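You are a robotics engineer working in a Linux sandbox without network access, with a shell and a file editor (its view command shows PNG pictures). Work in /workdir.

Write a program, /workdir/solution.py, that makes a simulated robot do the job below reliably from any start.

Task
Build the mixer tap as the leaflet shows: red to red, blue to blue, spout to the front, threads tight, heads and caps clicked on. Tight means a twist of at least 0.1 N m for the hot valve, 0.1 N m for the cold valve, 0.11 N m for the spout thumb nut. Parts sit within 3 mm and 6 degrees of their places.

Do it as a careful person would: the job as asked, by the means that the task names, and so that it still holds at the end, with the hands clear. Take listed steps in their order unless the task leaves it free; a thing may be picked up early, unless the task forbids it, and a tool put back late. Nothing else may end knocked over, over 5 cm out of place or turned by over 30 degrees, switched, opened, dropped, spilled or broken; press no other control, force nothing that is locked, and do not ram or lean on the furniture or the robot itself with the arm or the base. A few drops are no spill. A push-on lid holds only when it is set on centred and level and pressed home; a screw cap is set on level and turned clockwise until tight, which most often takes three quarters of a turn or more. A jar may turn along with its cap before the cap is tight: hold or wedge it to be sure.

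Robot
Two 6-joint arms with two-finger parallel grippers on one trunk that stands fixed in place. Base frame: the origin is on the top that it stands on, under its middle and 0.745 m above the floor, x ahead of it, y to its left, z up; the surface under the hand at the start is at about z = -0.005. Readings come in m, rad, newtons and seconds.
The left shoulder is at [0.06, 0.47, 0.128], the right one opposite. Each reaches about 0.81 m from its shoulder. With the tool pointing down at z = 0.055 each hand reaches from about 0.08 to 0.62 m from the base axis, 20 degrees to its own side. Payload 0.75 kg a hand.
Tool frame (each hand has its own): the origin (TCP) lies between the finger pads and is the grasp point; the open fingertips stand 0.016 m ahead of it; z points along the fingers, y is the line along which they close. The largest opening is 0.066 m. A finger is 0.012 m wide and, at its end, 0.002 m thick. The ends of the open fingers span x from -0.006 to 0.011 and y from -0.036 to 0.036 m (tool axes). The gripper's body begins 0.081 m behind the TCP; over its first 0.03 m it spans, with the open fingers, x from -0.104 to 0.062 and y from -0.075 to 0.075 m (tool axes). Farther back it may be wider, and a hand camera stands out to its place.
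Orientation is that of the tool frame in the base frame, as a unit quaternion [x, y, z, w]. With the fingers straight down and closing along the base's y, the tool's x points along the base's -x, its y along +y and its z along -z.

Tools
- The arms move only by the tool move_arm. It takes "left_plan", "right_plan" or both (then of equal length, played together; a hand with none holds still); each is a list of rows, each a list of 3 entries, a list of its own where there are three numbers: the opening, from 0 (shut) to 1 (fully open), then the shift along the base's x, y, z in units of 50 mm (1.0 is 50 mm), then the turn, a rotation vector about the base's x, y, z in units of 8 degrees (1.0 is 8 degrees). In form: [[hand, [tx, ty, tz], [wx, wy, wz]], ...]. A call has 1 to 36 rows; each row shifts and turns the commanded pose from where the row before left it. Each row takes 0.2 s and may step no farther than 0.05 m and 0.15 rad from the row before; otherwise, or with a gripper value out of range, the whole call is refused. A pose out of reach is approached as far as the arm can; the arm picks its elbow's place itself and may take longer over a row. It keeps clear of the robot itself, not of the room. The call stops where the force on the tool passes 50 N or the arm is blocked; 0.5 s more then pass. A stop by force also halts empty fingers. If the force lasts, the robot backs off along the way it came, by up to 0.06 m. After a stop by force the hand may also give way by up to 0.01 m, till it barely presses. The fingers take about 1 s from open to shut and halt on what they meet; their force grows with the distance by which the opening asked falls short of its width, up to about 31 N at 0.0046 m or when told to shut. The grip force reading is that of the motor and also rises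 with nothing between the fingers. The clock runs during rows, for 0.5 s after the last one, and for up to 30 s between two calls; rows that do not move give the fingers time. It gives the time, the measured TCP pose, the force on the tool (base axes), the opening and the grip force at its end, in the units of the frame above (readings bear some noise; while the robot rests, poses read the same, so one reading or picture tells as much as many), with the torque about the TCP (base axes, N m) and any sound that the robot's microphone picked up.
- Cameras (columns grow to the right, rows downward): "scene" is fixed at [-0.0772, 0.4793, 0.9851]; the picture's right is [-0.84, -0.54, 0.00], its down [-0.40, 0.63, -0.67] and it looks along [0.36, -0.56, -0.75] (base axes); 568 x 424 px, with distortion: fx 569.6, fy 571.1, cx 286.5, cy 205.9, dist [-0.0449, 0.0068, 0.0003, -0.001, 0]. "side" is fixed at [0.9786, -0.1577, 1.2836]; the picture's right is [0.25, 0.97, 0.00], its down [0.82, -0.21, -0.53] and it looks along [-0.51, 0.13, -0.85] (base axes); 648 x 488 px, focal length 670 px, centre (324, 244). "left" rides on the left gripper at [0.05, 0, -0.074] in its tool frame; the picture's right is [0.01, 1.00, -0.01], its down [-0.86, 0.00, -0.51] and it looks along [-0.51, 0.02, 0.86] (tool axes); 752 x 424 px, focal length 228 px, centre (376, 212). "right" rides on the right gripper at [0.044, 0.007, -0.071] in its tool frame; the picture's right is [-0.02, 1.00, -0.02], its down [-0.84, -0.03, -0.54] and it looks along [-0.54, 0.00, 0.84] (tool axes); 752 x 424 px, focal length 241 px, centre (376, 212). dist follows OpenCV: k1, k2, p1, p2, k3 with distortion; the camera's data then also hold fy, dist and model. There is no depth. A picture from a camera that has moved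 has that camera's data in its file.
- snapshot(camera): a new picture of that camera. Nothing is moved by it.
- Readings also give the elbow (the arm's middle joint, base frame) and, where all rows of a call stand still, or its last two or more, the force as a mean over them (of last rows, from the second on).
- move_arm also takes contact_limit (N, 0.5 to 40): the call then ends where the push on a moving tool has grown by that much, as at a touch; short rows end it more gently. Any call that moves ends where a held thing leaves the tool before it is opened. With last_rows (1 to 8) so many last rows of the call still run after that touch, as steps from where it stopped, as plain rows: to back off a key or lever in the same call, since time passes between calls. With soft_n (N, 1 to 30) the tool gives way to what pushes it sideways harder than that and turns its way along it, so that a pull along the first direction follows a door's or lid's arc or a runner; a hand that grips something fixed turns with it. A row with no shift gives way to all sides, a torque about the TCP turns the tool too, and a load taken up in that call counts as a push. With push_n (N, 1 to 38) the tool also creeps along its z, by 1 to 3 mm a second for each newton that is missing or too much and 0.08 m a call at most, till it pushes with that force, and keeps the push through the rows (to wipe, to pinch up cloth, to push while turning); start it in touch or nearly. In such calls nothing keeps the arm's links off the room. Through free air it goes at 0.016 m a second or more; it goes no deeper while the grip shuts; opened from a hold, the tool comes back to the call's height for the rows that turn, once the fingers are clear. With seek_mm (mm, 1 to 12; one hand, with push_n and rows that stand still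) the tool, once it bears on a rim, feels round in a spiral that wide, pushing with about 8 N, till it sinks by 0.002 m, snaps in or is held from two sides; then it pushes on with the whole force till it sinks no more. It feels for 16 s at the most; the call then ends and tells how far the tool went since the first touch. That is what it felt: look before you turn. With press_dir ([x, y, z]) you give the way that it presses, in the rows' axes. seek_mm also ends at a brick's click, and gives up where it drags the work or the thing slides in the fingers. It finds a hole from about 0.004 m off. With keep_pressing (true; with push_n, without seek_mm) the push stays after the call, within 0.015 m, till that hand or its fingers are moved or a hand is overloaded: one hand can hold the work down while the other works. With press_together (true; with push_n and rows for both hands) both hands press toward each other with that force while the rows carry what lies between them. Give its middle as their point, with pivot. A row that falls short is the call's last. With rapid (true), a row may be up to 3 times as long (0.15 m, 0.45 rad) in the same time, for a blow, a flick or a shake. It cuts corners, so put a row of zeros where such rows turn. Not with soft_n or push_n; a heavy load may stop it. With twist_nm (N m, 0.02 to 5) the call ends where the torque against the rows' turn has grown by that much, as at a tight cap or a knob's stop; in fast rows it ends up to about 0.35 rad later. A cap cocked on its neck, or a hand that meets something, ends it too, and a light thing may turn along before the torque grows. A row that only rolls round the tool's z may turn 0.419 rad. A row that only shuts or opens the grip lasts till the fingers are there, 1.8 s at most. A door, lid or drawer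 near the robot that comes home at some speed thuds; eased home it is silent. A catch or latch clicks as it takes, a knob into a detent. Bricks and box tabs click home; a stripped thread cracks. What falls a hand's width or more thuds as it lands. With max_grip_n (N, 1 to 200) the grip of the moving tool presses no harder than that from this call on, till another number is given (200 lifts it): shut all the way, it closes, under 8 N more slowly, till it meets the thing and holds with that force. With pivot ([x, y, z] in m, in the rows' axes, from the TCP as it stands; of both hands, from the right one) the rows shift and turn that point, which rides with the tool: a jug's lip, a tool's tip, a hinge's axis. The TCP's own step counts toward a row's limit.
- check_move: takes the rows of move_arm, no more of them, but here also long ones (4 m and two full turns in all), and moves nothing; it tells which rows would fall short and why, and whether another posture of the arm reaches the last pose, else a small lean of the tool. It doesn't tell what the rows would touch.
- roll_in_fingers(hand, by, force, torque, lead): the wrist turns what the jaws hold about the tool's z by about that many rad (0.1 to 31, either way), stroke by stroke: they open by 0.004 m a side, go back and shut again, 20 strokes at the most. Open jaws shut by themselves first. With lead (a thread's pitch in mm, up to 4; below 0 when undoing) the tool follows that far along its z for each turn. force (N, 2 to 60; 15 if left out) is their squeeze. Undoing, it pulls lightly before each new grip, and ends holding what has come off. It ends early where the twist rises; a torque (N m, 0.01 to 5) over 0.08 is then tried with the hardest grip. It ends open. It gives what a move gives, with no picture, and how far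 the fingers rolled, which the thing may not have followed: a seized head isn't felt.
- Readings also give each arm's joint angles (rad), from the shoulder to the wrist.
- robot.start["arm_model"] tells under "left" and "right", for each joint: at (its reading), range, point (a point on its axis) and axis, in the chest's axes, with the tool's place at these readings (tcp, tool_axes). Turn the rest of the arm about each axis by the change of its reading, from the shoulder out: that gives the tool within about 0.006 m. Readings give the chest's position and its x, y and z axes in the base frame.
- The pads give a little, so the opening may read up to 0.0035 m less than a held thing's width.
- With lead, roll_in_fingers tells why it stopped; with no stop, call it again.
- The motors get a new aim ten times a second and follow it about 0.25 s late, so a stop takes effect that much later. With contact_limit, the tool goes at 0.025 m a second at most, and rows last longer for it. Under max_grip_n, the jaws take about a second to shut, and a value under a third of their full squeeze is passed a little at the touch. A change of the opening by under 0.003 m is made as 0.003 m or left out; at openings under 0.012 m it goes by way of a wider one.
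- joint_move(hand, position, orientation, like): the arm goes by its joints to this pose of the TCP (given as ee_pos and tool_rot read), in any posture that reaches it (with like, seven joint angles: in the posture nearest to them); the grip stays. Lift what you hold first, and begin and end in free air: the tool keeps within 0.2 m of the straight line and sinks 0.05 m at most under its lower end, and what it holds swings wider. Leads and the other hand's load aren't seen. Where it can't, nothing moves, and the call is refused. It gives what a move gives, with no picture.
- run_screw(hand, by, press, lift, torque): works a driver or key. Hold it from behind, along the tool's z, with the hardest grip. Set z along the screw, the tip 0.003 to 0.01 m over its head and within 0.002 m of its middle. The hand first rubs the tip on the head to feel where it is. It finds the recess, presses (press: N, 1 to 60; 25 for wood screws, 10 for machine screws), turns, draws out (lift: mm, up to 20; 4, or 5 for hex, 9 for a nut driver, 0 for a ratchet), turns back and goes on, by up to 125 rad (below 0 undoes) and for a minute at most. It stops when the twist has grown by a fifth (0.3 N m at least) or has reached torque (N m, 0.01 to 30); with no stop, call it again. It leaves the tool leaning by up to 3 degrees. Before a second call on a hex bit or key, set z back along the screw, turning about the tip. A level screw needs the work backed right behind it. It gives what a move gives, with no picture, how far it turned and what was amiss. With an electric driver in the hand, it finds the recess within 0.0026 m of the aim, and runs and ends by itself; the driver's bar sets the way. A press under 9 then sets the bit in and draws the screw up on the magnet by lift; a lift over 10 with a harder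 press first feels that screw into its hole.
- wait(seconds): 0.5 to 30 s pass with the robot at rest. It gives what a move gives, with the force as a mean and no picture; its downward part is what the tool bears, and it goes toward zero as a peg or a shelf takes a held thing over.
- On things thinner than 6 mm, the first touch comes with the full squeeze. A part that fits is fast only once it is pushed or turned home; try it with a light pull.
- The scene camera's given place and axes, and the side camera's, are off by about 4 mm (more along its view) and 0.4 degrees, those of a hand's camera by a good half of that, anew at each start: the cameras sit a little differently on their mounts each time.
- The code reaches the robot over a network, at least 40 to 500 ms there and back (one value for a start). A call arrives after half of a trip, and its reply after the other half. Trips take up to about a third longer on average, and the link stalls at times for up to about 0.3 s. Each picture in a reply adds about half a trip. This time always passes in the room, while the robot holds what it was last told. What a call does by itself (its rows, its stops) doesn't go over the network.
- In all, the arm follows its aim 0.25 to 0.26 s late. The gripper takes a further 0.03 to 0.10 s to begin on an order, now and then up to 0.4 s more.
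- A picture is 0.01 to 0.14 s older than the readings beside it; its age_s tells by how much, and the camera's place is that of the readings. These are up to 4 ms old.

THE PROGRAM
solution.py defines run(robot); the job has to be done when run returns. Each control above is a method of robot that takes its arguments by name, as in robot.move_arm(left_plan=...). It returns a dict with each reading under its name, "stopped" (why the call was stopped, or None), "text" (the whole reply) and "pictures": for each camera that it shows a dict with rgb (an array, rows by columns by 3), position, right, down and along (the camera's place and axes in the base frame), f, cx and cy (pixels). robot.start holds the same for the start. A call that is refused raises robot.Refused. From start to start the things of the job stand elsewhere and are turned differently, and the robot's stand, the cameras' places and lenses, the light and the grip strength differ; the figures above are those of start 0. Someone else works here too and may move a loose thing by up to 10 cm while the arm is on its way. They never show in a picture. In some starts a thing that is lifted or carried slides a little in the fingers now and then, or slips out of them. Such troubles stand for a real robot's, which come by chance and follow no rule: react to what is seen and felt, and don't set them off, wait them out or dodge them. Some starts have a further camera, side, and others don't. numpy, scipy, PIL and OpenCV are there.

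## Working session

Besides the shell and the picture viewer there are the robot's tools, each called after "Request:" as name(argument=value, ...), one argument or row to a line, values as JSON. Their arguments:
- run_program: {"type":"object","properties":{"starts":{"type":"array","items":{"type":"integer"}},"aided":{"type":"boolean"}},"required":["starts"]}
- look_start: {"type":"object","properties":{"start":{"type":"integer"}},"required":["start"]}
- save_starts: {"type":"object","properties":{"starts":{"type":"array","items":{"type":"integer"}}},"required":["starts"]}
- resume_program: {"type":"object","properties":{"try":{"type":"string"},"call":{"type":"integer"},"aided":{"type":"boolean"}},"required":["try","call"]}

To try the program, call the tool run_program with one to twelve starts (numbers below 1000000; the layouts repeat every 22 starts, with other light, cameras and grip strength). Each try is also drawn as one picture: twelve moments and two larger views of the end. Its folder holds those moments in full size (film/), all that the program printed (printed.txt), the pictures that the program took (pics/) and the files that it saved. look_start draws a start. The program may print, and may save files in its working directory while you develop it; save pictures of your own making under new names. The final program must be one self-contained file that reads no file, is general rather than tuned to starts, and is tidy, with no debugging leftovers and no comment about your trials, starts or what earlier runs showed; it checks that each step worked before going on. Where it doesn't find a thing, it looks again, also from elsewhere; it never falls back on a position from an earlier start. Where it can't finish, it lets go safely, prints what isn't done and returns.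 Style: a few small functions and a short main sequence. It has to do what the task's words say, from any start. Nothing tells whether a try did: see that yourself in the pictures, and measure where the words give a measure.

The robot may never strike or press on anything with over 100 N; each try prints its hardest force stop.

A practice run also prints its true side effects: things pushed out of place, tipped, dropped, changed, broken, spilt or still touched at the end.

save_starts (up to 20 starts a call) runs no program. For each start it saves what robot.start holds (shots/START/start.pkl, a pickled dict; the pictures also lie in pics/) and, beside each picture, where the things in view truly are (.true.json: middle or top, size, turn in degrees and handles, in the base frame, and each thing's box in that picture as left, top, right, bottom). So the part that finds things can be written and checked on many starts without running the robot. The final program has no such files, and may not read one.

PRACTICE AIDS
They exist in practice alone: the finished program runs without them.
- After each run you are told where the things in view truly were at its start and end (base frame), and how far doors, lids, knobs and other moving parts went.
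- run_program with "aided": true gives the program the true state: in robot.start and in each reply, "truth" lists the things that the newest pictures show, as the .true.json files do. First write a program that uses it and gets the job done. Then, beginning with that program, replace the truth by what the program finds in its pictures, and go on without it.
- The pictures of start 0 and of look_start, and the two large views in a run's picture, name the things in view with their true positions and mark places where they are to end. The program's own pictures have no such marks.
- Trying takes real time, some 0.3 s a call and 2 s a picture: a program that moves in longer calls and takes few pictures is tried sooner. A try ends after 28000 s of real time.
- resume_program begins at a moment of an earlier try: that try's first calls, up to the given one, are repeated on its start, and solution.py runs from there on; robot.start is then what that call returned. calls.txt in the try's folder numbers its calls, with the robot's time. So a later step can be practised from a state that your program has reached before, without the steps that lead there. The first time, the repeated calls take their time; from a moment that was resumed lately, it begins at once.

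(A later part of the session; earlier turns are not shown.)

```bash
cd /workdir && ls && wc -l src/* dev/* && cat mk.sh && cat src/10_geometry.py src/20_shapes.py
```

```text
__pycache__
dev
mk.sh
pics
runs
shots
solution.py
src
start0
v
      80 src/10_geometry.py
     140 src/20_shapes.py
     148 src/30_view.py
     228 src/40_arm.py
      73 src/50_bench.py
     125 src/60_parts.py
     212 src/70_work.py
      30 dev/ba.py
       8 dev/bm.py
    9206 dev/c1.pkl
      36 dev/c1.py
      21 dev/c2.py
      20 dev/d1.py
      18 dev/d2.py
     111 dev/debug.py
      18 dev/e1.py
      26 dev/e2.py
      32 dev/e3.py
      22 dev/e4.py
      20 dev/e5.py
       8 dev/ed.py
      16 dev/f1.py
      38 dev/f2.py
       3 dev/g.sh
      17 dev/k1.py
      32 dev/kin.py
      33 dev/lib0.py
      23 dev/lib1.py
      35 dev/m1.py
  157305 dev/m2.pkl
      52 dev/m2.py
      23 dev/m3.py
       8 dev/m4.py
      62 dev/meas.py
      14 dev/mont.py
      10 dev/s.py
      13 dev/t2.py
       6 dev/t3.py
      20 dev/t4.py
       3 dev/t5.py
      16 dev/t6.py
      10 dev/t7.py
      13 dev/t8.py
      15 dev/t9.py
      23 dev/tab.py
      13 dev/x1.py
      22 dev/x2.py
      22 dev/x3.py
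      19 dev/x4.py
       9 dev/x5.py
       8 dev/x6.py
  168465 total
#!/bin/sh
# mk.sh [experiment] : builds solution.py with the practice hooks
cd /workdir; cat src/[1-9]*.py $1 dev/debug.py > solution.py; python -m py_compile solution.py
"""Builds the mixer tap in the leaflet's order.

Lengths are in mm. The work is planned in the board's frame (origin on its top, x away from the
robot) at the kit's nominal size; every hand picture ties the soft arms to that frame anew.
"""
from dataclasses import dataclass, field, replace
from itertools import product

import cv2
import numpy as np
from numpy.linalg import inv, norm
from scipy.spatial.transform import Rotation

DEG = np.pi / 180
X, Y, Z = np.eye(3)
RANDOM = np.random.default_rng(0)


class Trouble(Exception):
    """A step did not work."""


# ---------------------------------------------------------------- poses

def pose(place=(0, 0, 0), turn=(0, 0, 0)):
    T = np.eye(4)
    T[:3, :3] = cv2.Rodrigues(np.array(turn, float))[0]
    T[:3, 3] = place
    return T


def spin(axis, angle):
    return pose(turn=axis * angle)


def apply(T, points):
    shift = T[:3, 3] if T.ndim == 2 else T[:, None, :3, 3]
    return points @ np.swapaxes(T[..., :3, :3], -1, -2) + shift


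def twist(T):
    return np.r_[T[:3, 3], Rotation.from_matrix(T[:3, :3]).as_rotvec()]


def poses_of(twists):
    T = np.tile(np.eye(4), (len(twists), 1, 1))
    T[:, :3, :3], T[:, :3, 3] = Rotation.from_rotvec(twists[:, 3:]).as_matrix(), twists[:, :3]
    return T


def slopes(function, x):
    """How the pose function(x) shifts and turns in its own frame with each entry of x."""
    back = inv(function(x))
    return np.array([twist(back @ function(x + step)) for step in np.eye(len(x)) * 1e-5]).T / 1e-5


def doubt(T, shifts, turns):
    """The covariance of the pose T in its own frame, from mm and degrees along the outer frame's axes."""
    axes = np.kron(np.eye(2), T[:3, :3])
    return axes.T @ np.diag(np.r_[shifts, np.radians(turns)] ** 2) @ axes


def lean(T):
    return np.arccos(np.clip(T[2, 2], -1, 1))


def heading(T):
    return np.arctan2(T[1, 0] - T[0, 1], T[0, 0] + T[1, 1])


def wrap(angle, period=2 * np.pi):
    return (angle + period / 2) % period - period / 2


def kalman(x, P, H, surprise, information):
    gain = P @ H.T @ information @ inv(np.eye(len(H)) + H @ P @ H.T @ information)
    P = P - gain @ H @ P
    return x + gain @ surprise, (P + P.T) / 2


# ---------------------------------------------------------------- shapes

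# How the log of red, green and blue differs between the inside and the outside of an edge.
ANY, WARM, COOL = (0, 0, 0), (1, 0, -1), (-1, 0, 1)
RED, BLUE, GOLD = (0.75, -1.15, 0.4), (-0.6, 0, 0.6), (0, 1.2, -1.2)
DARK, LIGHT = (-0.2, -0.2, -0.2), (0.2, 0.2, 0.2)
RING = np.array([(np.cos(angle), np.sin(angle), 0) for angle in np.arange(0, 360, 4) * DEG])


@dataclass
class Shape:
    solids: list = field(default_factory=list)  # cylinders: radius, foot, top, cue of the outline or None
    rims: list = field(default_factory=list)    # circles: radius, height, cue[, inside lies below (1) or above (-1)]
    boxes: list = field(default_factory=list)   # lowest corner, highest corner, cue of the top's edge or None
    lines: list = field(default_factory=list)   # start, end, way to the outside, cue
    tubes: list = field(default_factory=list)   # start, end, radius


def port_shape(colour):
    return Shape([(25, 34, 40.5, None), (19, 40, 94.3, None), (19.15, 78.6, 90, colour), (13.7, 94, 97.2, None)],
                 [(24.8, 40.6, ANY), (19.15, 78.6, colour, -1), (19.15, 90, colour, 1), (13.7, 97.1, GOLD)])


def valve_shape(colour):
    return Shape([(7.5, 0, 2, None), (9.2, 1.5, 14, ANY), (9.5, 2.3, 8.2, colour), (16.2, 14, 17, ANY),
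                  (15, 17, 30, None), (11.5, 30, 33, colour), (3.7, 33, 59, ANY)],
                 [(8, 0, ANY, -1), (9.5, 2.3, colour, -1), (9.5, 8.2, colour, 1), (16.2, 14, ANY),
                  (11.5, 33, colour, 1), (3, 59.5, ANY, 1)])


def head_shape(colour):
    return Shape([(23, 0, 20, colour), (21, 20, 26, None), (18, 26, 32, None)], [(18, 32, ANY), (8.2, 32, colour)])


def cap_shape(colour):
    return Shape([(7, 0, 4, None), (10.5, 4, 14, colour)], [(9.9, 15, colour), (10.5, 4, colour)])


def finger_shape(opening):
    """The outline of both fingers, in the frame of their tips."""
    lines = [((15.1, 18.2, -37.1), (8, 2.95, -2), (1, 0.3, 0.3)), ((6, 0.25, 0.1), (-0.5, 0.25, 0), (0, -1, 0.3)),
             ((-3.4, 0.55, -3), (-15.9, 4, -37.1), (-0.3, -1, 0))]
    return Shape(lines=[((a + Y * opening / 2) * side, (b + Y * opening / 2) * side, np.multiply(out, side), DARK)
                        for a, b, out in lines for side in ((1, 1, 1), (1, -1, 1))])


BOARD = Shape(boxes=[((-135, -300, -12), (135, 300, 0), WARM), ((-35, -125, 0), (35, 125, 34), ANY),
                     ((-10, -90, 56), (10, 90, 80), None)])
BLOCK = Shape(rims=[(10.3, 18.2, DARK)], boxes=[((-17, -17, 0), (17, 17, 18.2), ANY)])
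POST = Shape([(19.5, 48, 89.6, None), (8.4, 89.6, 134, GOLD), (3, 134, 146, None)], [(19.4, 89.6, ANY), (8.4, 134, ANY)])
SEAL = Shape([(18.8, 0, 4, None)], [(18.8, 4, DARK), (18.8, 0, DARK), (14.4, 4, LIGHT)])
PEG = Shape([(17, 0, 8, None), (13.1, 8, 15, None)])
BEARING = Shape([(19.1, 0, 5, None)], [(19.1, 5, ANY), (9.9, 5, ANY), (19.1, 0, ANY)])
SHROUD = Shape([(21.5, 0, 22, None)], [(21.5, 22, ANY), (4.7, 22, ANY)])
NUT = Shape([(16.6, 0, 13.5, None), (14, 13.5, 18, None)], [(13.5, 18, ANY), (16.6, 13.5, ANY)])
BEND = np.array([(19, 0, 27), (46, 0, 27), (132, 0, 47), (149, 0, 30), (149, 0, 3)]) * (-1, 1, 1)
SPOUT = Shape([(18.2, 0, 39, None)], [(18.2, 39, ANY), (9.3, 39, ANY)], tubes=[(a, b, 8) for a, b in zip(BEND, BEND[1:])])
ROOM = Shape(boxes=[((-2000, -2000, -200), (2000, 2000, -12), None)]
             + [((165 + 0.68 * z, -225, -12), (370, 225, z), None) for z in range(0, 270, 20)])
MAST = Shape([(50, 0, 55, None), (38, 55, 115, None), (18, 115, 400, None)])
PEDESTAL = Shape([(65, 0, 85, None), (50, 85, 170, None)], boxes=[((-200, -102, -20), (102, 102, 5), None)])
FIXED = [(BOARD, pose()), (POST, pose()), (port_shape(RED), pose(Y * 90)), (port_shape(BLUE), pose(Y * -90)),
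         (BLOCK, pose((-90, 180, 0))), (BLOCK, pose((-90, -180, 0)))]


def contour(shape, eye):
    """Rows of point, step along the edge, way to the outside and cue, in the shape's frame."""
    lines, rows = list(shape.lines), []
    for radius, height, cue, *side in shape.rims:
        rows.append((RING * radius + Z * height, RING[:, [1, 0, 2]] * (-1, 1, 0) * radius * 4 * DEG,
                     Z * side[0] if side else RING, cue))
    for (radius, foot, top, cue), side in product(shape.solids, (-1, 1)):
        if cue and norm(eye[:2]) > radius:
            way = spin(Z, np.arctan2(eye[1], eye[0]) + side * np.arccos(radius / norm(eye[:2])))[:3, 0]
            lines.append((way * radius + Z * foot, way * radius + Z * top, way, cue))
    for (start, end, radius), side in product(shape.tubes, (-1, 1)):
        way = np.cross(end - start, eye - start) * side
        lines.append((start + way * radius / norm(way), end + way * radius / norm(way), way / norm(way), ANY))
    for (x, y, _), (far_x, far_y, top), cue in shape.boxes:
        if cue:
            corners = np.array([(x, y, top), (far_x, y, top), (far_x, far_y, top), (x, far_y, top)])
            lines += zip(corners, np.roll(corners, 1, 0), (-X, -Y, X, Y), [cue] * 4)
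    for start, end, outside, cue in lines:
        count = int(norm(np.subtract(end, start)) / 1.5) + 1
        step = np.subtract(end, start) / count
        rows.append((start + (np.arange(count)[:, None] + 0.5) * step, step, outside, cue))
    return np.vstack([np.hstack(np.broadcast_arrays(*row)) for row in rows])


def hidden(points, eye, bodies):
    """Which points lie behind one of the bodies (pairs of shape and pose)."""
    behind = np.zeros(len(points), bool)
    for shape, T in bodies:
        start = apply(inv(T), points)
        ray = apply(inv(T), eye) - start + 1e-9
        nearest = -(start[:, :2] * ray[:, :2]).sum(1) / (ray[:, :2] ** 2).sum(1)
        for radius, foot, top, _ in shape.solids:
            first, last = np.sort(np.clip((np.array([[foot + 0.2], [top - 0.2]]) - start[:, 2]) / ray[:, 2], 0, 1), 0)
            passing = start[:, :2] + np.clip(nearest, first, last)[:, None] * ray[:, :2]
            behind |= (last > first) & (norm(passing, axis=1) < radius - 0.3)
        for low, high, _ in shape.boxes:
            first, last = np.sort([(np.add(low, 0.3) - start) / ray, (np.add(high, -0.3) - start) / ray], 0)
            behind |= last.min(1).clip(0, 1) > first.max(1).clip(0, 1)
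    return behind


def distance(points, bodies):
    """How far each point lies from the nearest of the bodies; below zero inside one."""
    nearest = np.full(points.shape[:-1], np.inf)
    for shape, T in bodies:
        local = apply(inv(T), points)
        out, up = np.hypot(local[..., 0], local[..., 1]), local[..., 2]
        gaps = [np.stack([out - radius, np.maximum(foot - up, up - top)]) for radius, foot, top, _ in shape.solids]
        gaps += [np.moveaxis(np.maximum(low - local, local - high), -1, 0) for low, high, _ in shape.boxes]
        for start, end, radius in shape.tubes:
            share = ((local - start) @ (end - start) / norm(end - start) ** 2).clip(0, 1)
            gaps.append(norm(local - start - share[..., None] * (end - start), axis=-1)[None] - radius)
        for gap in gaps:
            nearest = np.minimum(nearest, np.sqrt((gap.clip(0) ** 2).sum(0)) + np.minimum(gap.max(0), 0))
    return nearest


def skin(shape):
    """Points that span the shape."""
    rings = [RING[::6] * radius + Z * height for radius, foot, top, _ in shape.solids for height in (foot, top)]
    return np.vstack(rings + [np.linspace(start, end, 6) - Z * radius for start, end, radius in shape.tubes])


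def floor(points):
    """The height of the board or the table under each point."""
    return np.where((np.abs(points[..., :2]) < (135, 300)).all(-1), 0, -12)


def resting(shape, T):
    """The pose (or poses) T, let down till the shape touches the floor."""
    points, T = apply(T, skin(shape)), T.copy()
    T[..., 2, 3] += (floor(points) - points[..., 2]).max(-1)
    return T
```

```bash
cd /workdir && cat src/30_view.py src/40_arm.py
```

```text
# ---------------------------------------------------------------- pictures

def camera_pose(picture):
    axes = np.array([picture[name] for name in ("right", "down", "along")]).T
    return pose(np.array(picture["position"]) * 1000, Rotation.from_matrix(axes).as_rotvec())


class View:
    """A picture with its camera's pose T."""

    def __init__(self, picture, T):
        self.T = T
        self.focal = np.array([picture["f"], picture.get("fy", picture["f"])])
        self.centre = np.array([picture["cx"], picture["cy"]]) - 0.5
        self.bend = picture.get("dist", (0, 0))
        self.rgb = cv2.GaussianBlur(picture["rgb"].astype(np.float32), (0, 0), 0.8)
        self.log = np.log(self.rgb + 24)
        self.clear = np.pad(np.ones(np.array(self.rgb.shape[:2]) - 6, np.uint8), 3)
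        self.gradients = {}

    def pixels(self, local):
        flat = local[..., :2] / np.maximum(local[..., 2:], 1)
        if self.bend[0]:
            r2 = np.minimum((flat ** 2).sum(-1, keepdims=True), 1)
            flat = flat * (1 + self.bend[0] * r2 + self.bend[1] * r2 ** 2)
        return np.clip(flat * self.focal + self.centre, -9e3, 9e3)

    def at(self, image, uv):
        u, v = np.moveaxis(np.rint(uv).astype(int), -1, 0)
        return image[v.clip(0, image.shape[0] - 1), u.clip(0, image.shape[1] - 1)]

    def sample(self, image, points):
        return self.at(image, self.pixels(apply(inv(self.T), points)))

    def cover(self, local):
        """Marks what lies behind the hull of these points (camera frame) as hidden."""
        cv2.fillConvexPoly(self.clear, cv2.convexHull(self.pixels(local).round().astype(np.int32)), 0)

    def project(self, edges, T):
        """Pixels, outward normals and lengths of the edges of a thing at pose (or poses) T."""
        T = inv(self.T) @ T
        uv, ahead, outside = (self.pixels(apply(T, edges[:, :3] + step)) for step in (0, edges[:, 3:6], edges[:, 6:9]))
        length = norm(ahead - uv, axis=-1) + 1e-9
        normal = (ahead - uv)[..., ::-1] * (1, -1) / length[..., None]
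        return uv, normal * np.sign((normal * (outside - uv)).sum(-1, keepdims=True)), length

    def edges(self, bodies, others, frame, spacing=3):
        """The bodies' edges that show, about `spacing` pixels apart, in the given frame."""
        rows, eye = [], self.T[:3, 3]
        for shape, T in bodies:
            local, M = contour(shape, apply(inv(T), eye)), inv(frame) @ T
            rows.append(np.c_[apply(M, local[:, :3]), local[:, 3:6] @ M[:3, :3].T, local[:, 6:9] @ M[:3, :3].T, local[:, 9:]])
        rows = np.vstack(rows)
        uv, _, length = self.project(rows, frame)
        rows = rows[(self.at(self.clear, uv) > 0) & (np.diff(np.cumsum(length) // spacing, prepend=0) > 0)]
        return rows[~hidden(apply(frame, rows[:, :3]), eye, [*bodies, *others])]

    def scores(self, edges, poses, blur):
        """For each of some like poses, how well the picture bears out the edges: 0 for not at all, at most 1."""
        if blur not in self.gradients:
            soft = cv2.GaussianBlur(self.log, (0, 0), blur) * np.hypot(blur, 1) / 10
            self.gradients[blur] = np.dstack([cv2.Sobel(soft, -1, k, 1 - k) * self.clear[..., None] for k in (1, 0)])
        result, cue = [], edges[:, 9:].astype(np.float32)
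        nu, nv = self.project(edges, poses[len(poses) // 2])[1].astype(np.float32).T[..., None]
        for batch in np.array_split(inv(self.T) @ poses, len(poses) * len(edges) // 100000 + 1):
            du, dv = np.split(self.at(self.gradients[blur], self.pixels(apply(batch, edges[:, :3]))), 2, -1)
            across, along = du * nu + dv * nv, du * nv - dv * nu
            power, stray, tint = (np.einsum("...i,...i", a, b) for a, b in ((across, across), (along, along), (across, cue)))
            score = np.maximum(power - 3 * stray, 0) / (power + 0.001) * np.where(cue.any(1), np.tanh(-tint / 0.02), 1)
            result.append(score.sum(-1) / max(len(edges), 12))
        return np.concatenate(result)

    def paint(self, colour, place, known):
        """A mask of where the colour shows round a place, but not on known things."""
        mask = ((self.log @ colour - 0.17) / 0.15).clip(0, 1) * self.clear
        (rows, columns), eye = np.nonzero(mask), self.T[:3, 3]
        rays = np.c_[(np.c_[columns, rows] - self.centre) / self.focal, np.ones(len(rows))] @ self.T[:3, :3].T
        points = eye + rays * (rays @ (place - eye) / (rays ** 2).sum(1))[:, None]
        near = norm(points - place, axis=1) < 45
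        near[near] = ~hidden(points[near] + rays[near] * 25, eye, [body for body in known if not body[0].boxes])
        mask[rows, columns] *= near
        return mask

    def overlaps(self, shape, colour, mask, poses):
        """For each of some like poses, how well the shape's faces of that colour cover the mask: 0 to 1."""
        T = inv(self.T) @ poses[len(poses) // 2]
        points = np.vstack([RING * (radius - max(up - top, 0)) + Z * min(up, top) for radius, foot, top, cue in shape.solids
                            if cue == colour for up in np.arange(foot + 0.4, top + radius, 0.8)])
        points, grain = points[~hidden(apply(T, points), np.zeros(3), [(shape, T)])], max(1, self.focal[0] / T[2, 3])
        points = points[np.unique(self.pixels(apply(T, points)) // grain @ (1, 1e4), return_index=True)[1]]
        return 2 * self.sample(mask, apply(poses, points)).sum(1) / (len(points) + mask.sum() / grain ** 2 + 1)

    def search(self, edges, T, spread):
        """The pose round T that the picture bears out best."""
        def scatter(count, share):
            return poses_of(RANDOM.multivariate_normal(np.zeros(6), spread, count, "ignore") * share)

        edges, best, share = edges[::len(edges) // 120 + 1], T[None], 1.3
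        span = np.median(norm(self.project(edges, T @ scatter(30, 1))[0] - self.project(edges, T)[0], axis=-1))
        while span * share > 1:
            count = int(np.clip(15 * (span * share) ** 2, 400, 8000))
            poses = np.insert(best[RANDOM.integers(len(best), size=count)] @ scatter(count, share), count // 2, best[0], 0)
            best = poses[np.argsort(-self.scores(edges, poses, int(np.clip(span * share / 3, 1, 3))))[:12]]
            share /= 2.2
        return best[0]

    def match(self, edges, T, reach):
        """The nearest strong edge across each modelled one: pixel, normal and weight."""
        uv, normal, _ = self.project(edges, T)
        offsets = np.arange(-reach - 1.5, reach + 1.6, 0.5)
        spots = (uv[:, None] + offsets[:, None] * normal[:, None]).astype(np.float32)
        rgb = cv2.remap(self.rgb, spots, None, cv2.INTER_CUBIC, borderMode=cv2.BORDER_REPLICATE).clip(0) + 24
        step = norm(rgb[:, 3:-1] - rgb[:, 1:-3], axis=2)
        before, here, after = step[:, :-2], step[:, 1:-1], step[:, 2:]
        change, cue = np.log(rgb[:, :-6] / rgb[:, 6:]), edges[:, None, 9:]
        agree = np.where(cue.any(2), np.tanh((change * cue).sum(2) / 0.06).clip(0), 1)
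        strength = np.tanh((norm(change, axis=2) - 0.05) / 0.25).clip(0) * agree * ((here > before) & (here >= after))
        best = np.arange(len(uv)), (strength * here ** 0.25 * np.exp(-(offsets[3:-3] / reach) ** 2)).argmax(1)
        shift = offsets[3:-3] + 0.25 * ((after - before) / np.maximum(2 * here - before - after, 1e-6)).clip(-1, 1)
        return uv + shift[best][:, None] * normal, normal, strength[best]

    def fit(self, edges, T, expected, spread):
        """Pulls the pose T onto the picture: pose, what the picture tells of it, and the share of edges found."""
        points, stiffness = edges[:, :3], inv(spread)
        moves = np.array([np.broadcast_to(a, points.shape) for a in np.eye(3)] + [np.cross(a, points) for a in np.eye(3)])
        for reach in (5, 4, 3, 2, 2):
            found, normal, strength = self.match(edges, T, reach)
            uv = self.pixels(apply(inv(self.T) @ T, points))
            J = ((self.pixels(apply(inv(self.T) @ T, points + 1e-4 * moves)) - uv) * normal).sum(2).T / 1e-4
            gap, strayed, change = ((found - uv) * normal).sum(1), twist(inv(expected) @ T), np.zeros(6)
            for _ in range(4):
                close = 1 / (1 + ((gap - J @ change) * 3 / reach) ** 2)
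                weighted = J.T * strength * close * 0.5
                change = np.linalg.solve(weighted @ J + stiffness, weighted @ gap - stiffness @ strayed)
            T = T @ pose(change[:3], change[3:])
        return T, weighted @ J, np.mean(np.minimum(3 * strength, 1) * close)

    def track(self, bodies, others, T, spread):
        """Where the frame T, which carries the bodies, truly is: as `fit` gives it."""
        edges = self.edges(bodies, others, T)
        if len(edges) >= 15:
            found = self.search(edges, T, spread)
            edges = self.edges([(shape, found @ inv(T) @ place) for shape, place in bodies], others, found)
            if len(edges) >= 15:
                return self.fit(edges, found, T, spread)
        return T, np.zeros((6, 6)), 0.0


# ---------------------------------------------------------------- arms

TIPS = 16.4                 # the tool's frame here lies at the fingertips, this far ahead of the TCP
UPPER, CRANK, FORE, HAND = np.hypot(60, 300), np.arctan2(60, 300), 300, 200 + TIPS
LOWEST = np.array([-3.0, -1.75, 0.42, -2.9, -1.75, -2.85])
HIGHEST = np.array([3.0, 1.17, 3.0, 2.9, 2.12, 2.85])
PARKED = np.array([0, -0.33, 1.6, 0, 1.87, 0])
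DOWN = spin(Y, np.pi)
WIDE = 66
BLADE = np.array([(-3.3, -0.8, 1), (8.7, -0.8, 1), (8.7, 3, 1), (-23, 4.5, -55), (20, 4.5, -55), (20, 27, -55)])
KNUCKLE = np.array([(23, 8, -55), (23, 70, -52), (-25, 5, -70), (19, 70, -76), (-25, 70, -76)])
BODY = np.array([*product(range(-45, 41, 17), (-75, -60, -45, 45, 60, 75), (-97, -115, -135)),
                 *product(np.linspace(-104, 62, 11), (-30, 0, 30), (-97, -135)),
                 *product((40, 62), (-20, 0, 20), (-85,)), *product((-25, 25), (-25, 25), range(-160, -260, -25))])


def forearm(side, q):
    return pose((60, 470 * side, 128), Z * q[0]) @ spin(Y, q[1]) @ pose((60, 0, 300), Y * q[2]) @ pose(Z * FORE)


def fingertips(side, q):
    return forearm(side, q) @ spin(Z, q[3]) @ spin(Y, q[4]) @ pose(Z * HAND, Z * q[5])


def joints(side, T, like):
    """The joint angles for the fingertips' pose T in the base frame, with the wrist's posture nearest to `like`."""
    x, y, z = apply(T, -Z * HAND) - (60, 470 * side, 128)
    bend = np.arccos(np.clip((x * x + y * y + z * z - UPPER ** 2 - FORE ** 2) / (2 * UPPER * FORE), -1, 1))
    shoulder = np.arctan2(np.hypot(x, y), z) - np.arctan2(FORE * np.sin(bend), UPPER + FORE * np.cos(bend))
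    q = [np.arctan2(y, x), shoulder - CRANK, bend + CRANK]
    R = inv(forearm(side, q)) @ T
    roll = like[3] + wrap(np.arctan2(R[1, 2], R[0, 2]) - like[3], np.pi)
    R = spin(Z, -roll) @ R
    return np.array([*q, roll, np.arctan2(R[0, 2], R[2, 2]), like[5] + wrap(np.arctan2(R[1, 0], R[1, 1]) - like[5])])


def gripper(opening):
    """Points on the outside of the fingers and the gripper's body."""
    finger = np.array([(x, opening / 2 + y, -z) for z in (0, 6, 13, 22, 33, 45, 58, 72)
                       for x in np.linspace(-2.3 - 0.3 * z, 7.7 + 0.2 * z, 3) for y in (1 + 0.2 * z, 2.4 + 0.45 * z)])
    return np.vstack([finger, finger * (1, -1, 1), BODY])


def on_board(state, T):
    """A pose in the base frame, given in the board's; the state begins with the board's place, heading and size."""
    T = inv(pose(state[:3], Z * state[3])) @ T
    T[:3, 3] /= state[4]
    return T


class Arm:
    """One arm. Its joints read off by errors that the bench learns, and trail their aim by sag and friction."""
    OFFSET = np.array([0.02, 0.012, 0.015, 0.04, 0.04, 0.05])
    DRIFT = np.array([0.0015, 0.003, 0.004, 0.003, 0.003, 0.003])
    MOUNT = np.array([1.5, 1.5, 3, 0.004, 0.004, 0.004])
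    FRICTION = np.array([0.0045, 0.009, 0.007, 0.0025, 0.0025, 0.005])

    def __init__(self, bench, name, side):
        self.bench, self.name, self.side = bench, name, side
        self.offset, self.drift, self.shift = np.arange(18).reshape(3, 6) + (5 if side > 0 else 23)
        self.signs = np.array([-side, 1, 1, -side, 1, -side])
        self.sag = np.array([0, 0.014, 0.008, 0, 0, 0])
        self.read(bench.robot.start)
        self.aim, self.seen, self.jaws, self.load, self.mount = self.q, self.q, WIDE, None, None

    def read(self, reply):
        """Takes the joints from a reply; the TCP's place is read more finely than they are."""
        q = np.delete(reply[self.name + "_joint angles"], 2) * self.signs
        miss = apply(inv(fingertips(self.side, q)), np.array(reply[self.name + "_ee_pos"]) * 1000) + Z * TIPS
        self.q = q + np.linalg.pinv(slopes(lambda v: fingertips(self.side, v) @ pose(-Z * TIPS), q)[:3]) @ miss
        self.opening, self.reply = reply[self.name + "_opening"] * 1000, reply
        self.force, self.torque = np.array(reply[self.name + "_wrist_force"]), np.array(reply[self.name + "_ft_torque"])

    def call(self, control, **arguments):
        self.read(getattr(self.bench.robot, control)(**arguments))

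    def frame(self, state, q):
        return fingertips(self.side, q + state[self.offset] + state[self.drift])

    def tool(self, q=None):
        return on_board(self.bench.state, self.frame(self.bench.state, self.q if q is None else q))

    def lens(self, state):
        return self.mount @ pose(*state[self.shift].reshape(2, 3))

    def solve(self, T, like=np.zeros(6)):
        state = self.bench.state
        T = pose(state[:3], Z * state[3]) @ pose(T[:3, 3] * (state[4] - 1)) @ T
        return joints(self.side, T, like) - state[self.offset] - state[self.drift]

    def reach(self, T, like):
        """Like `solve`, but the tool leans outward where the arm is too short for it."""
        q = self.solve(T, like)
        for angle in np.arange(1, 60) * DEG:
            if q[2] > LOWEST[2]:
                break
            across = spin(Z, q[0] - self.bench.state[3])[:3, 1]
            q = self.solve(pose(T[:3, 3], -across * angle) @ pose(-T[:3, 3]) @ T, like)
        return np.clip(q, LOWEST - 0.1, HIGHEST + 0.05)

    def play(self, aims, **options):
        rows, last = [], fingertips(self.side, self.aim) @ pose(-Z * TIPS)
        for aim in aims:
            T = fingertips(self.side, aim) @ pose(-Z * TIPS)
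            shift, turn = (T - last)[:3, 3] / 50, twist(T @ inv(last))[3:] / (8 * DEG)
            count = int(max(norm(shift), norm(turn))) + 1
            rows += [[float(self.jaws / WIDE), *np.round([shift / count, turn / count], 6).tolist()]] * count
            last = T
        for first in range(0, len(rows), 36):
            self.call("move_arm", **{self.name + "_plan": rows[first:first + 36]}, **options)
            if self.reply["stopped"]:
                self.aim = self.q - self.sag
                if "left the tool" not in self.reply["stopped"]:
                    raise Trouble(self.reply["stopped"])
                return self.jump(aims[-1])  # soft parts cause this stop too
        self.aim = aims[-1]

    def jump(self, aim):
        """Goes to an aim by the joints, which also makes it known again after a stop."""
        T = fingertips(self.side, aim) @ pose(-Z * TIPS)
        try:
            self.call("joint_move", hand=self.name, position=(T[:3, 3] / 1000).tolist(),
                      orientation=Rotation.from_matrix(T[:3, :3]).as_quat().tolist(),
                      like=np.insert(aim * self.signs, 2, 0).tolist())
        except self.bench.robot.Refused:
            self.play(np.linspace(self.aim, aim, 16))
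        self.aim = aim

    def follow(self, path, free=True):
        """Leads the joints along a path, making up for their sag and friction."""
        aims, way = [], np.zeros(6)
        for last, q in zip([self.q, *path], path):
            way = (way + (q - last) / 0.002).clip(-1, 1)
            aims.append(q - self.sag + way * self.FRICTION)
        self.play([*aims, aims[-1]])
        if free and np.abs(self.q - path[-1]).max() < 0.04:
            self.sag += 0.6 * (self.q - path[-1])

    def glide(self, T, step=20, free=True):
        """Moves the tool straight to T and slows down at the end."""
        start, path = self.tool(), [self.q]
        change = twist(inv(start) @ T)
        count = int(max(norm(change[:3]) / step, norm(change[3:]) / 0.1)) + 1
        for share in (*np.arange(1, count) / count, 1 - 0.3 / count, 1):
            path.append(self.reach(start @ pose(*change.reshape(2, 3) * share), path[-1]))
        self.follow(path[1:], free)

    def nudge(self, shift, **options):
        """Shifts the aim without turning it, which the joints follow most smoothly."""
        shift, T = apply(spin(Z, self.bench.state[3]), shift), fingertips(self.side, self.aim)
        self.play([joints(self.side, pose(shift * share) @ T, self.aim) for share in (0.55, 0.85, 1)], **options)

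    def inch(self, shift, free=True):
        """Moves the tool by a small shift; the aim goes farther, to take up the slack of friction."""
        J, before, order = np.kron(np.eye(2), self.tool()[:3, :3]) @ slopes(self.tool, self.q), self.q, shift
        slack = 0.75 * self.FRICTION
        for _ in range(12):
            strain = (self.aim + self.sag - self.q).clip(-slack, slack) + np.linalg.pinv(J)[:, :3] @ order
            order = order + 0.6 * (shift - J[:3] @ (strain - strain.clip(-slack, slack)))
        self.nudge(order)
        strain = self.aim + self.sag - self.q
        moved = self.q - before - (self.q - before).clip(-0.001, 0.001)
        self.sag += free * ((strain + 3 * moved).clip(-self.FRICTION, self.FRICTION) - strain)

    def creep(self, goal, within):
        """Goes down to a point in short steps and corrects sideways as it goes."""
        held_up = 0
        for _ in range(16):
            miss = goal - self.tool()[:3, 3]
            if held_up > 6 or miss[2] > -0.5 and norm(miss[:2]) < within:
                break
            drop = np.clip(-miss[2] - 2 * max(norm(miss[:2]) - within, 0), 0, 3)
            self.inch(np.r_[(0.65 * miss[:2]).clip(-2.5, 2.5), -drop])
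            held_up = max(0, held_up + self.tool()[2, 3] - (goal[2] - miss[2] - drop))

    def sink(self, goal, give):
        """Goes down to a point, or until something holds the tool `give` above its aim; it yields sideways."""
        held_up = 0
        while held_up < give and self.tool()[2, 3] > goal[2] + 0.8:
            miss = goal - self.tool()[:3, 3]
            self.inch(np.r_[0.5 * (miss - miss.clip(-0.7, 0.7))[:2], max(miss[2], -4)], free=False)
            held_up = max(0, held_up + self.tool()[2, 3] - goal[2] - max(0, -miss[2] - 4))
        if held_up > 2:
            self.nudge(Z * held_up)

    def clearance(self, tools, opening, bodies, load=None):
        points = gripper(opening) / self.bench.state[4]
        if load:
            points = np.vstack([points, apply(load.in_hand, skin(load.shape))])
        return distance(apply(np.array(tools), points), bodies).min()

    def travel(self, q):
        """Goes to these joint angles over whatever stands in the way, and no higher than it must."""
        ends, bodies = [(self.tool(), self.q), (self.tool(q), q)], self.bench.obstacles(self.load)
        for height in range(int(min(260, *(T[2, 3] for T, _ in ends))), 280, 20):
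            up, over = (self.reach(pose(Z * max(height - T[2, 3], 0)) @ T, like) for T, like in ends)
            way = np.linspace(up, over, int(np.abs(over - up).max() / 0.04) + 2)
            if self.clearance([self.tool(v) for v in way], self.opening, bodies, self.load) > 20:
                break
        if height > ends[0][0][2, 3]:
            self.glide(self.tool(up))
        for between in np.linspace(self.q, over, int(np.abs(over - self.q).max() / 1.3) + 2)[1:]:
            self.jump(between - self.sag)
        self.glide(ends[1][0])

    def grip(self, opening, **options):
        self.jaws = opening
        self.play([self.aim] * 2, **options)

    def look(self):
        """Takes a picture with the hand's camera and learns from it where the hand truly is."""
        picture = self.bench.robot.snapshot(camera=self.name)["pictures"][self.name]
        view = View(picture, None)
        if self.mount is None:
            self.mount = inv(fingertips(self.side, self.q)) @ camera_pose(picture)
            self.bench.learn(View(picture, None), self.lens, [(finger_shape(WIDE + 0.2), pose())], [])
        miss = twist(inv(fingertips(self.side, self.q) @ self.mount) @ camera_pose(picture)) * (1, 1, 1, 500, 500, 500)
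        J = slopes(lambda q: fingertips(self.side, q) @ self.mount, self.q).T * (1, 1, 1, 500, 500, 500)
        self.q = self.q + np.linalg.solve(J @ J.T + 2500 * np.eye(6), J @ miss)
        for hull, side in product((BLADE, KNUCKLE), (1, -1)):
            view.cover(apply(inv(self.lens(self.bench.state)), (hull + Y * self.opening / 2) * (1, side, 1)))
        self.bench.fade(self.drift, self.DRIFT, 0.95 * np.exp(-norm(self.q - self.seen)))
        self.seen = self.q
        view.located = self.bench.learn(view, lambda state: on_board(state, self.frame(state, self.q) @ self.lens(state)),
                                        FIXED, self.bench.loose())
        return view
```

```bash
cd /workdir && cat src/50_bench.py src/60_parts.py
```

```text
# ---------------------------------------------------------------- the bench

def find_board(picture):
    """The board's place, heading and size, from the wood's colour in a fixed camera's picture; and how well it fits."""
    view = View(picture, camera_pose(picture))
    ground = np.moveaxis(np.mgrid[-100:720:4, -600:600:4, 7:8], 0, -1)[:, :, 0]
    warmth = view.sample(view.log @ WARM, ground)
    warmth = (warmth - np.median(warmth)).clip(0, 0.4).astype(np.float32) * view.sample(view.clear, ground)
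    patch = np.moveaxis(np.mgrid[-220:221:4, -360:361:4, :1], 0, -1)[:, :, 0]
    found = []
    for turn, size in product(np.arange(-20, 21) * DEG, np.arange(0.9, 1.11, 0.02)):
        outline = floor(apply(spin(Z, -turn), patch) / (size + 0.005)).astype(np.float32)
        _, score, _, (column, row) = cv2.minMaxLoc(cv2.matchTemplate(warmth, outline, cv2.TM_CCOEFF_NORMED))
        found.append((score, [*ground[row, column] - patch[0, 0], turn, size]))
    return max(found)


class Bench:
    """What is known of the board's pose, the arms' errors and the parts."""

    def __init__(self, robot, parts):
        self.robot, self.parts = robot, parts
        self.arms = [Arm(self, "left", 1), Arm(self, "right", -1)]
        self.state = np.r_[0, 0, 0, 0, 1, np.zeros(36)]
        self.spread = np.diag(np.r_[10, 12, 5, DEG, 0.015, np.tile(np.r_[Arm.OFFSET, Arm.DRIFT, Arm.MOUNT], 2)] ** 2)

    def loose(self, but=None):
        return [(part.shape, part.pose) for part in self.parts if part.pose is not None and part is not but]

    def obstacles(self, but=None):
        robot = [(MAST, pose()), (PEDESTAL, pose((60, 470, 0))), (PEDESTAL, pose((60, -470, 0)))]
        pegs = [(PEG, pose(part.peg[:3, 3] * (1, 1, 0))) for part in self.parts if part.peg is not None]
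        return [*FIXED, (ROOM, pose()), *pegs, *[(shape, on_board(self.state, T)) for shape, T in robot], *self.loose(but)]

    def make_way(self, but=None):
        for arm in self.arms:
            if arm is not but and np.abs(arm.q - PARKED).max() > 0.15:
                arm.travel(PARKED)

    def survey(self, arm):
        """Pictures of one arm's half of the bench."""
        self.make_way(arm)
        for x, y, turn in ((-20, 120, -75), (-130, 200, -10), (-20, 300, -90), (120, 200, -165)):
            arm.travel(arm.reach(pose((x, y * arm.side, 200), Z * turn * DEG * arm.side) @ DOWN, PARKED))
            view = arm.look()
            if view.located:
                yield view

    def fade(self, entries, size, kept):
        """Lets some entries of the state wander, as they do with an arm's posture."""
        self.state[entries] *= kept
        self.spread[entries] *= kept
        self.spread[:, entries] *= kept
        self.spread[entries, entries] += (1 - kept ** 2) * size ** 2

    def learn(self, view, camera, bodies, others):
        """Corrects the state so that the bodies, seen from camera(state), lie where the view shows them."""
        def trial(shove):
            P = self.spread + np.diag(np.r_[shove, shove, 0, shove / 300, np.zeros(37)] ** 2)
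            found, information, quality = view.track(bodies, others, view.T, H @ P @ H.T)
            return quality - 0.012 * shove, found, information, P

        view.T, H, expected = camera(self.state), -slopes(camera, self.state), self.state
        quality, found, information, P = max(map(trial, (0.1, 5)), key=lambda fit: fit[0])  # the board can slide
        if quality > 0.45:
            for _ in range(2):
                surprise = twist(inv(view.T) @ found @ inv(view.T) @ camera(self.state)) + H @ (self.state - expected)
                self.state = expected + P @ H.T @ np.linalg.solve(H @ P @ H.T, surprise)
            self.spread = kalman(self.state, P, H, surprise, information)[1]
            view.T = camera(self.state)
        return quality > 0.45


# ---------------------------------------------------------------- finding the parts

UPRIGHT = [pose()]
LYING = [spin(Z, way * DEG) @ spin(Y, tilt * DEG) for way in range(0, 360, 15) for tilt in (62, 88, 103)]
TIPPED = [spin(Z, way * DEG) @ spin(Y, tilt * DEG) for tilt in range(20, 181, 20)
          for way in np.linspace(0, 360, int(16 * np.sin(tilt * DEG)) + 1, endpoint=False)]


@dataclass(eq=False)
class Part:
    name: str
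    shape: Shape
    seat: np.ndarray            # its pose in the finished tap
    proud: float                # how far above that it is let go
    rise: float                 # how far above that it meets what guides it
    hold: float                 # the height on its axis at which it is gripped
    depth: float                # how far the fingertips reach beyond that
    width: float
    fasten: callable = None
    colour: tuple = None
    aside: float = 0            # how far off its axis it is gripped
    peg: np.ndarray = None      # its pose on the board's peg for it
    rests: list = field(default_factory=lambda: UPRIGHT)
    pose: np.ndarray = None
    in_hand: np.ndarray = None


def kit():
    """The parts in the leaflet's order."""
    def stack(name, colour, y):
        return [Part(name + " seal", SEAL, pose((0, y, 94.3)), 2.8, 0, 2, 1.5, 4, centre, aside=16.6, peg=pose((-100, y / 0.9, 8))),
                Part(name + " valve", valve_shape(colour), pose((0, y, 83.4)), 5, 9, 25.5, 6, 28, tighten, colour, rests=LYING),
                Part(name + " shroud", SHROUD, pose((0, y, 99.4)), 0, 26, 12, 7, 42),
                Part(name + " head", head_shape(colour), pose((0, y, 122)), 0, 22, 13, 7, 46, press, colour),
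                Part(name + " cap", cap_shape(colour), pose((0, y, 150)), 0, 4, 10, 4, 20.5, press, colour)]

    return [*(part for pair in zip(stack("hot", RED, 90), stack("cold", BLUE, -90)) for part in pair),
            Part("bearing", BEARING, pose(Z * 89.6), 3, 42, 2.5, 4, 38, peg=pose((-50, -262, 8))),
            Part("spout", SPOUT, pose(Z * 94.6), 0, 40, 26, 9, 36, peg=pose((100, 64, 0.6), Z * 90 * DEG) @ spin(Y, 2 * DEG)),
            Part("thumb nut", NUT, pose(Z * 134), 0, 12, 9, 6, 33, tighten)]


def spots(bench, views):
    """Places with edges all ways round that no known thing accounts for, the clearest first."""
    ground = np.moveaxis(np.mgrid[-330.0:330:3, -480:480:3, :1], 0, -1).reshape(-1, 3)
    ground[:, 2] = floor(ground) + 12
    known, tensor, weights = bench.obstacles(), 0, 1e-6
    for view in views:
        shown = view.sample(cv2.erode(view.clear, np.ones((5, 5))), ground) > 0
        shown[shown] = ~hidden(ground[shown], view.T[:3, 3], known)
        weight = (shown * (200 / norm(ground - view.T[:3, 3], axis=1)) ** 4).reshape(220, -1)
        top = view.sample(cv2.GaussianBlur(view.log, (0, 0), 1), ground).reshape(220, -1, 3)
        dx, dy = np.gradient(top, axis=(0, 1))
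        products = np.dstack([(a * b).sum(2) for a, b in ((dx, dx), (dx, dy), (dy, dy))])
        tensor += products / (products[..., ::2].sum(2, keepdims=True) + 0.03) * weight[..., None]
        weights += weight
    xx, xy, yy = cv2.split(cv2.GaussianBlur(tensor / (weights + 0.03)[..., None], (0, 0), 5))
    roundness = (xx + yy - np.hypot(xx - yy, 2 * xy)) / 2
    peaks = (roundness == cv2.dilate(roundness, np.ones((9, 9)))) & (roundness > 0.07)
    peaks = np.flatnonzero(peaks.ravel() & (distance(ground, known) > 1))
    return ground[peaks[np.argsort(-roundness.flat[peaks])[:16]]]


def nearest_views(views, place, known):
    """The views that show the ground round this place, the best first."""
    def worth(view):
        points = place + RING[::6] * 18
        shown = view.sample(view.clear, points) & ~hidden(points, view.T[:3, 3], known)
        return (shown.mean() - 0.5) / norm(view.T[:3, 3] - place) ** 2

    return sorted((view for view in views if worth(view) > 0), key=worth, reverse=True)


def refine(shape, T, spread, views, known):
    """The pose near T that fits all the views."""
    for view in views[::-1]:
        found, information, quality = view.track([(shape, T)], known, T, spread)
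        if quality > 0.3:
            T, spread = found, inv(inv(spread) + information) + doubt(T, (0.5, 0.5, 0.5), (1, 1, 1))
    return T


def recognise(part, place, turns, views, known):
    """Poses in which the part may rest at this place, each with how well the views bear it out."""
    def likeness(poses, blur, others):
        T = poses[len(poses) // 2]
        scores = [view.scores(view.edges([(part.shape, T)], others, T), poses, blur) for view in views[:2]]
        return np.mean(scores + [view.overlaps(part.shape, part.colour, mask, poses) for view, mask in zip(views, masks)], 0)

    views = nearest_views(views, place, known)[:3]
    masks = [view.paint(part.colour, place, known) for view in views[:2] if part.colour]
    if not views or masks and np.sum(masks) < 20:
        return []
    grid, guesses = np.mgrid[-24:25:2.5, -24:25:2.5, :1, :1, :1, :1].reshape(6, -1).T, []
    for turn in turns:
        poses = resting(part.shape, poses_of(grid) @ pose(place) @ turn @ pose(-skin(part.shape).mean(0)))
        scores = likeness(poses, 2, [])
        guesses.append((scores.max(), poses[scores.argmax()]))
    found = [refine(part.shape, T, doubt(T, (2, 2, 2), [2 + 8 * (len(turns) > 1)] * 3), views, known)
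             for _, T in sorted(guesses, key=lambda guess: -guess[0])[:8]]
    return [(likeness(T[None], 1, known)[0], T) for T in found if 
            distance(apply(T, np.vstack([skin(part.shape), Z * part.hold])), known).min() > -4]


def identify(bench, part, places, views, turns):
    """The best pose for the part at any of the places, and how well it fits."""
    known = bench.obstacles()
    return max((fit for place in places[distance(places, known) > 1] for fit in recognise(part, place, turns, views, known)),
               key=lambda fit: fit[0], default=(0, None))


def take_stock(bench):
    """Looks over the whole bench and finds the parts that lie about."""
    views = [view for arm in bench.arms for view in bench.survey(arm)]
    for part in bench.parts:
        part.pose = part.peg
    places = spots(bench, views)
    for part in sorted(bench.parts, key=lambda part: (not part.colour, len(part.rests), -part.width)):
        if part.pose is None:
            part.pose = identify(bench, part, places, views, part.rests)[1]
    hot, cold = (part for part in bench.parts if part.shape is SHROUD)
    if hot.pose is not None and cold.pose is not None and hot.pose[1, 3] < cold.pose[1, 3]:
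        hot.pose, cold.pose = cold.pose, hot.pose
```

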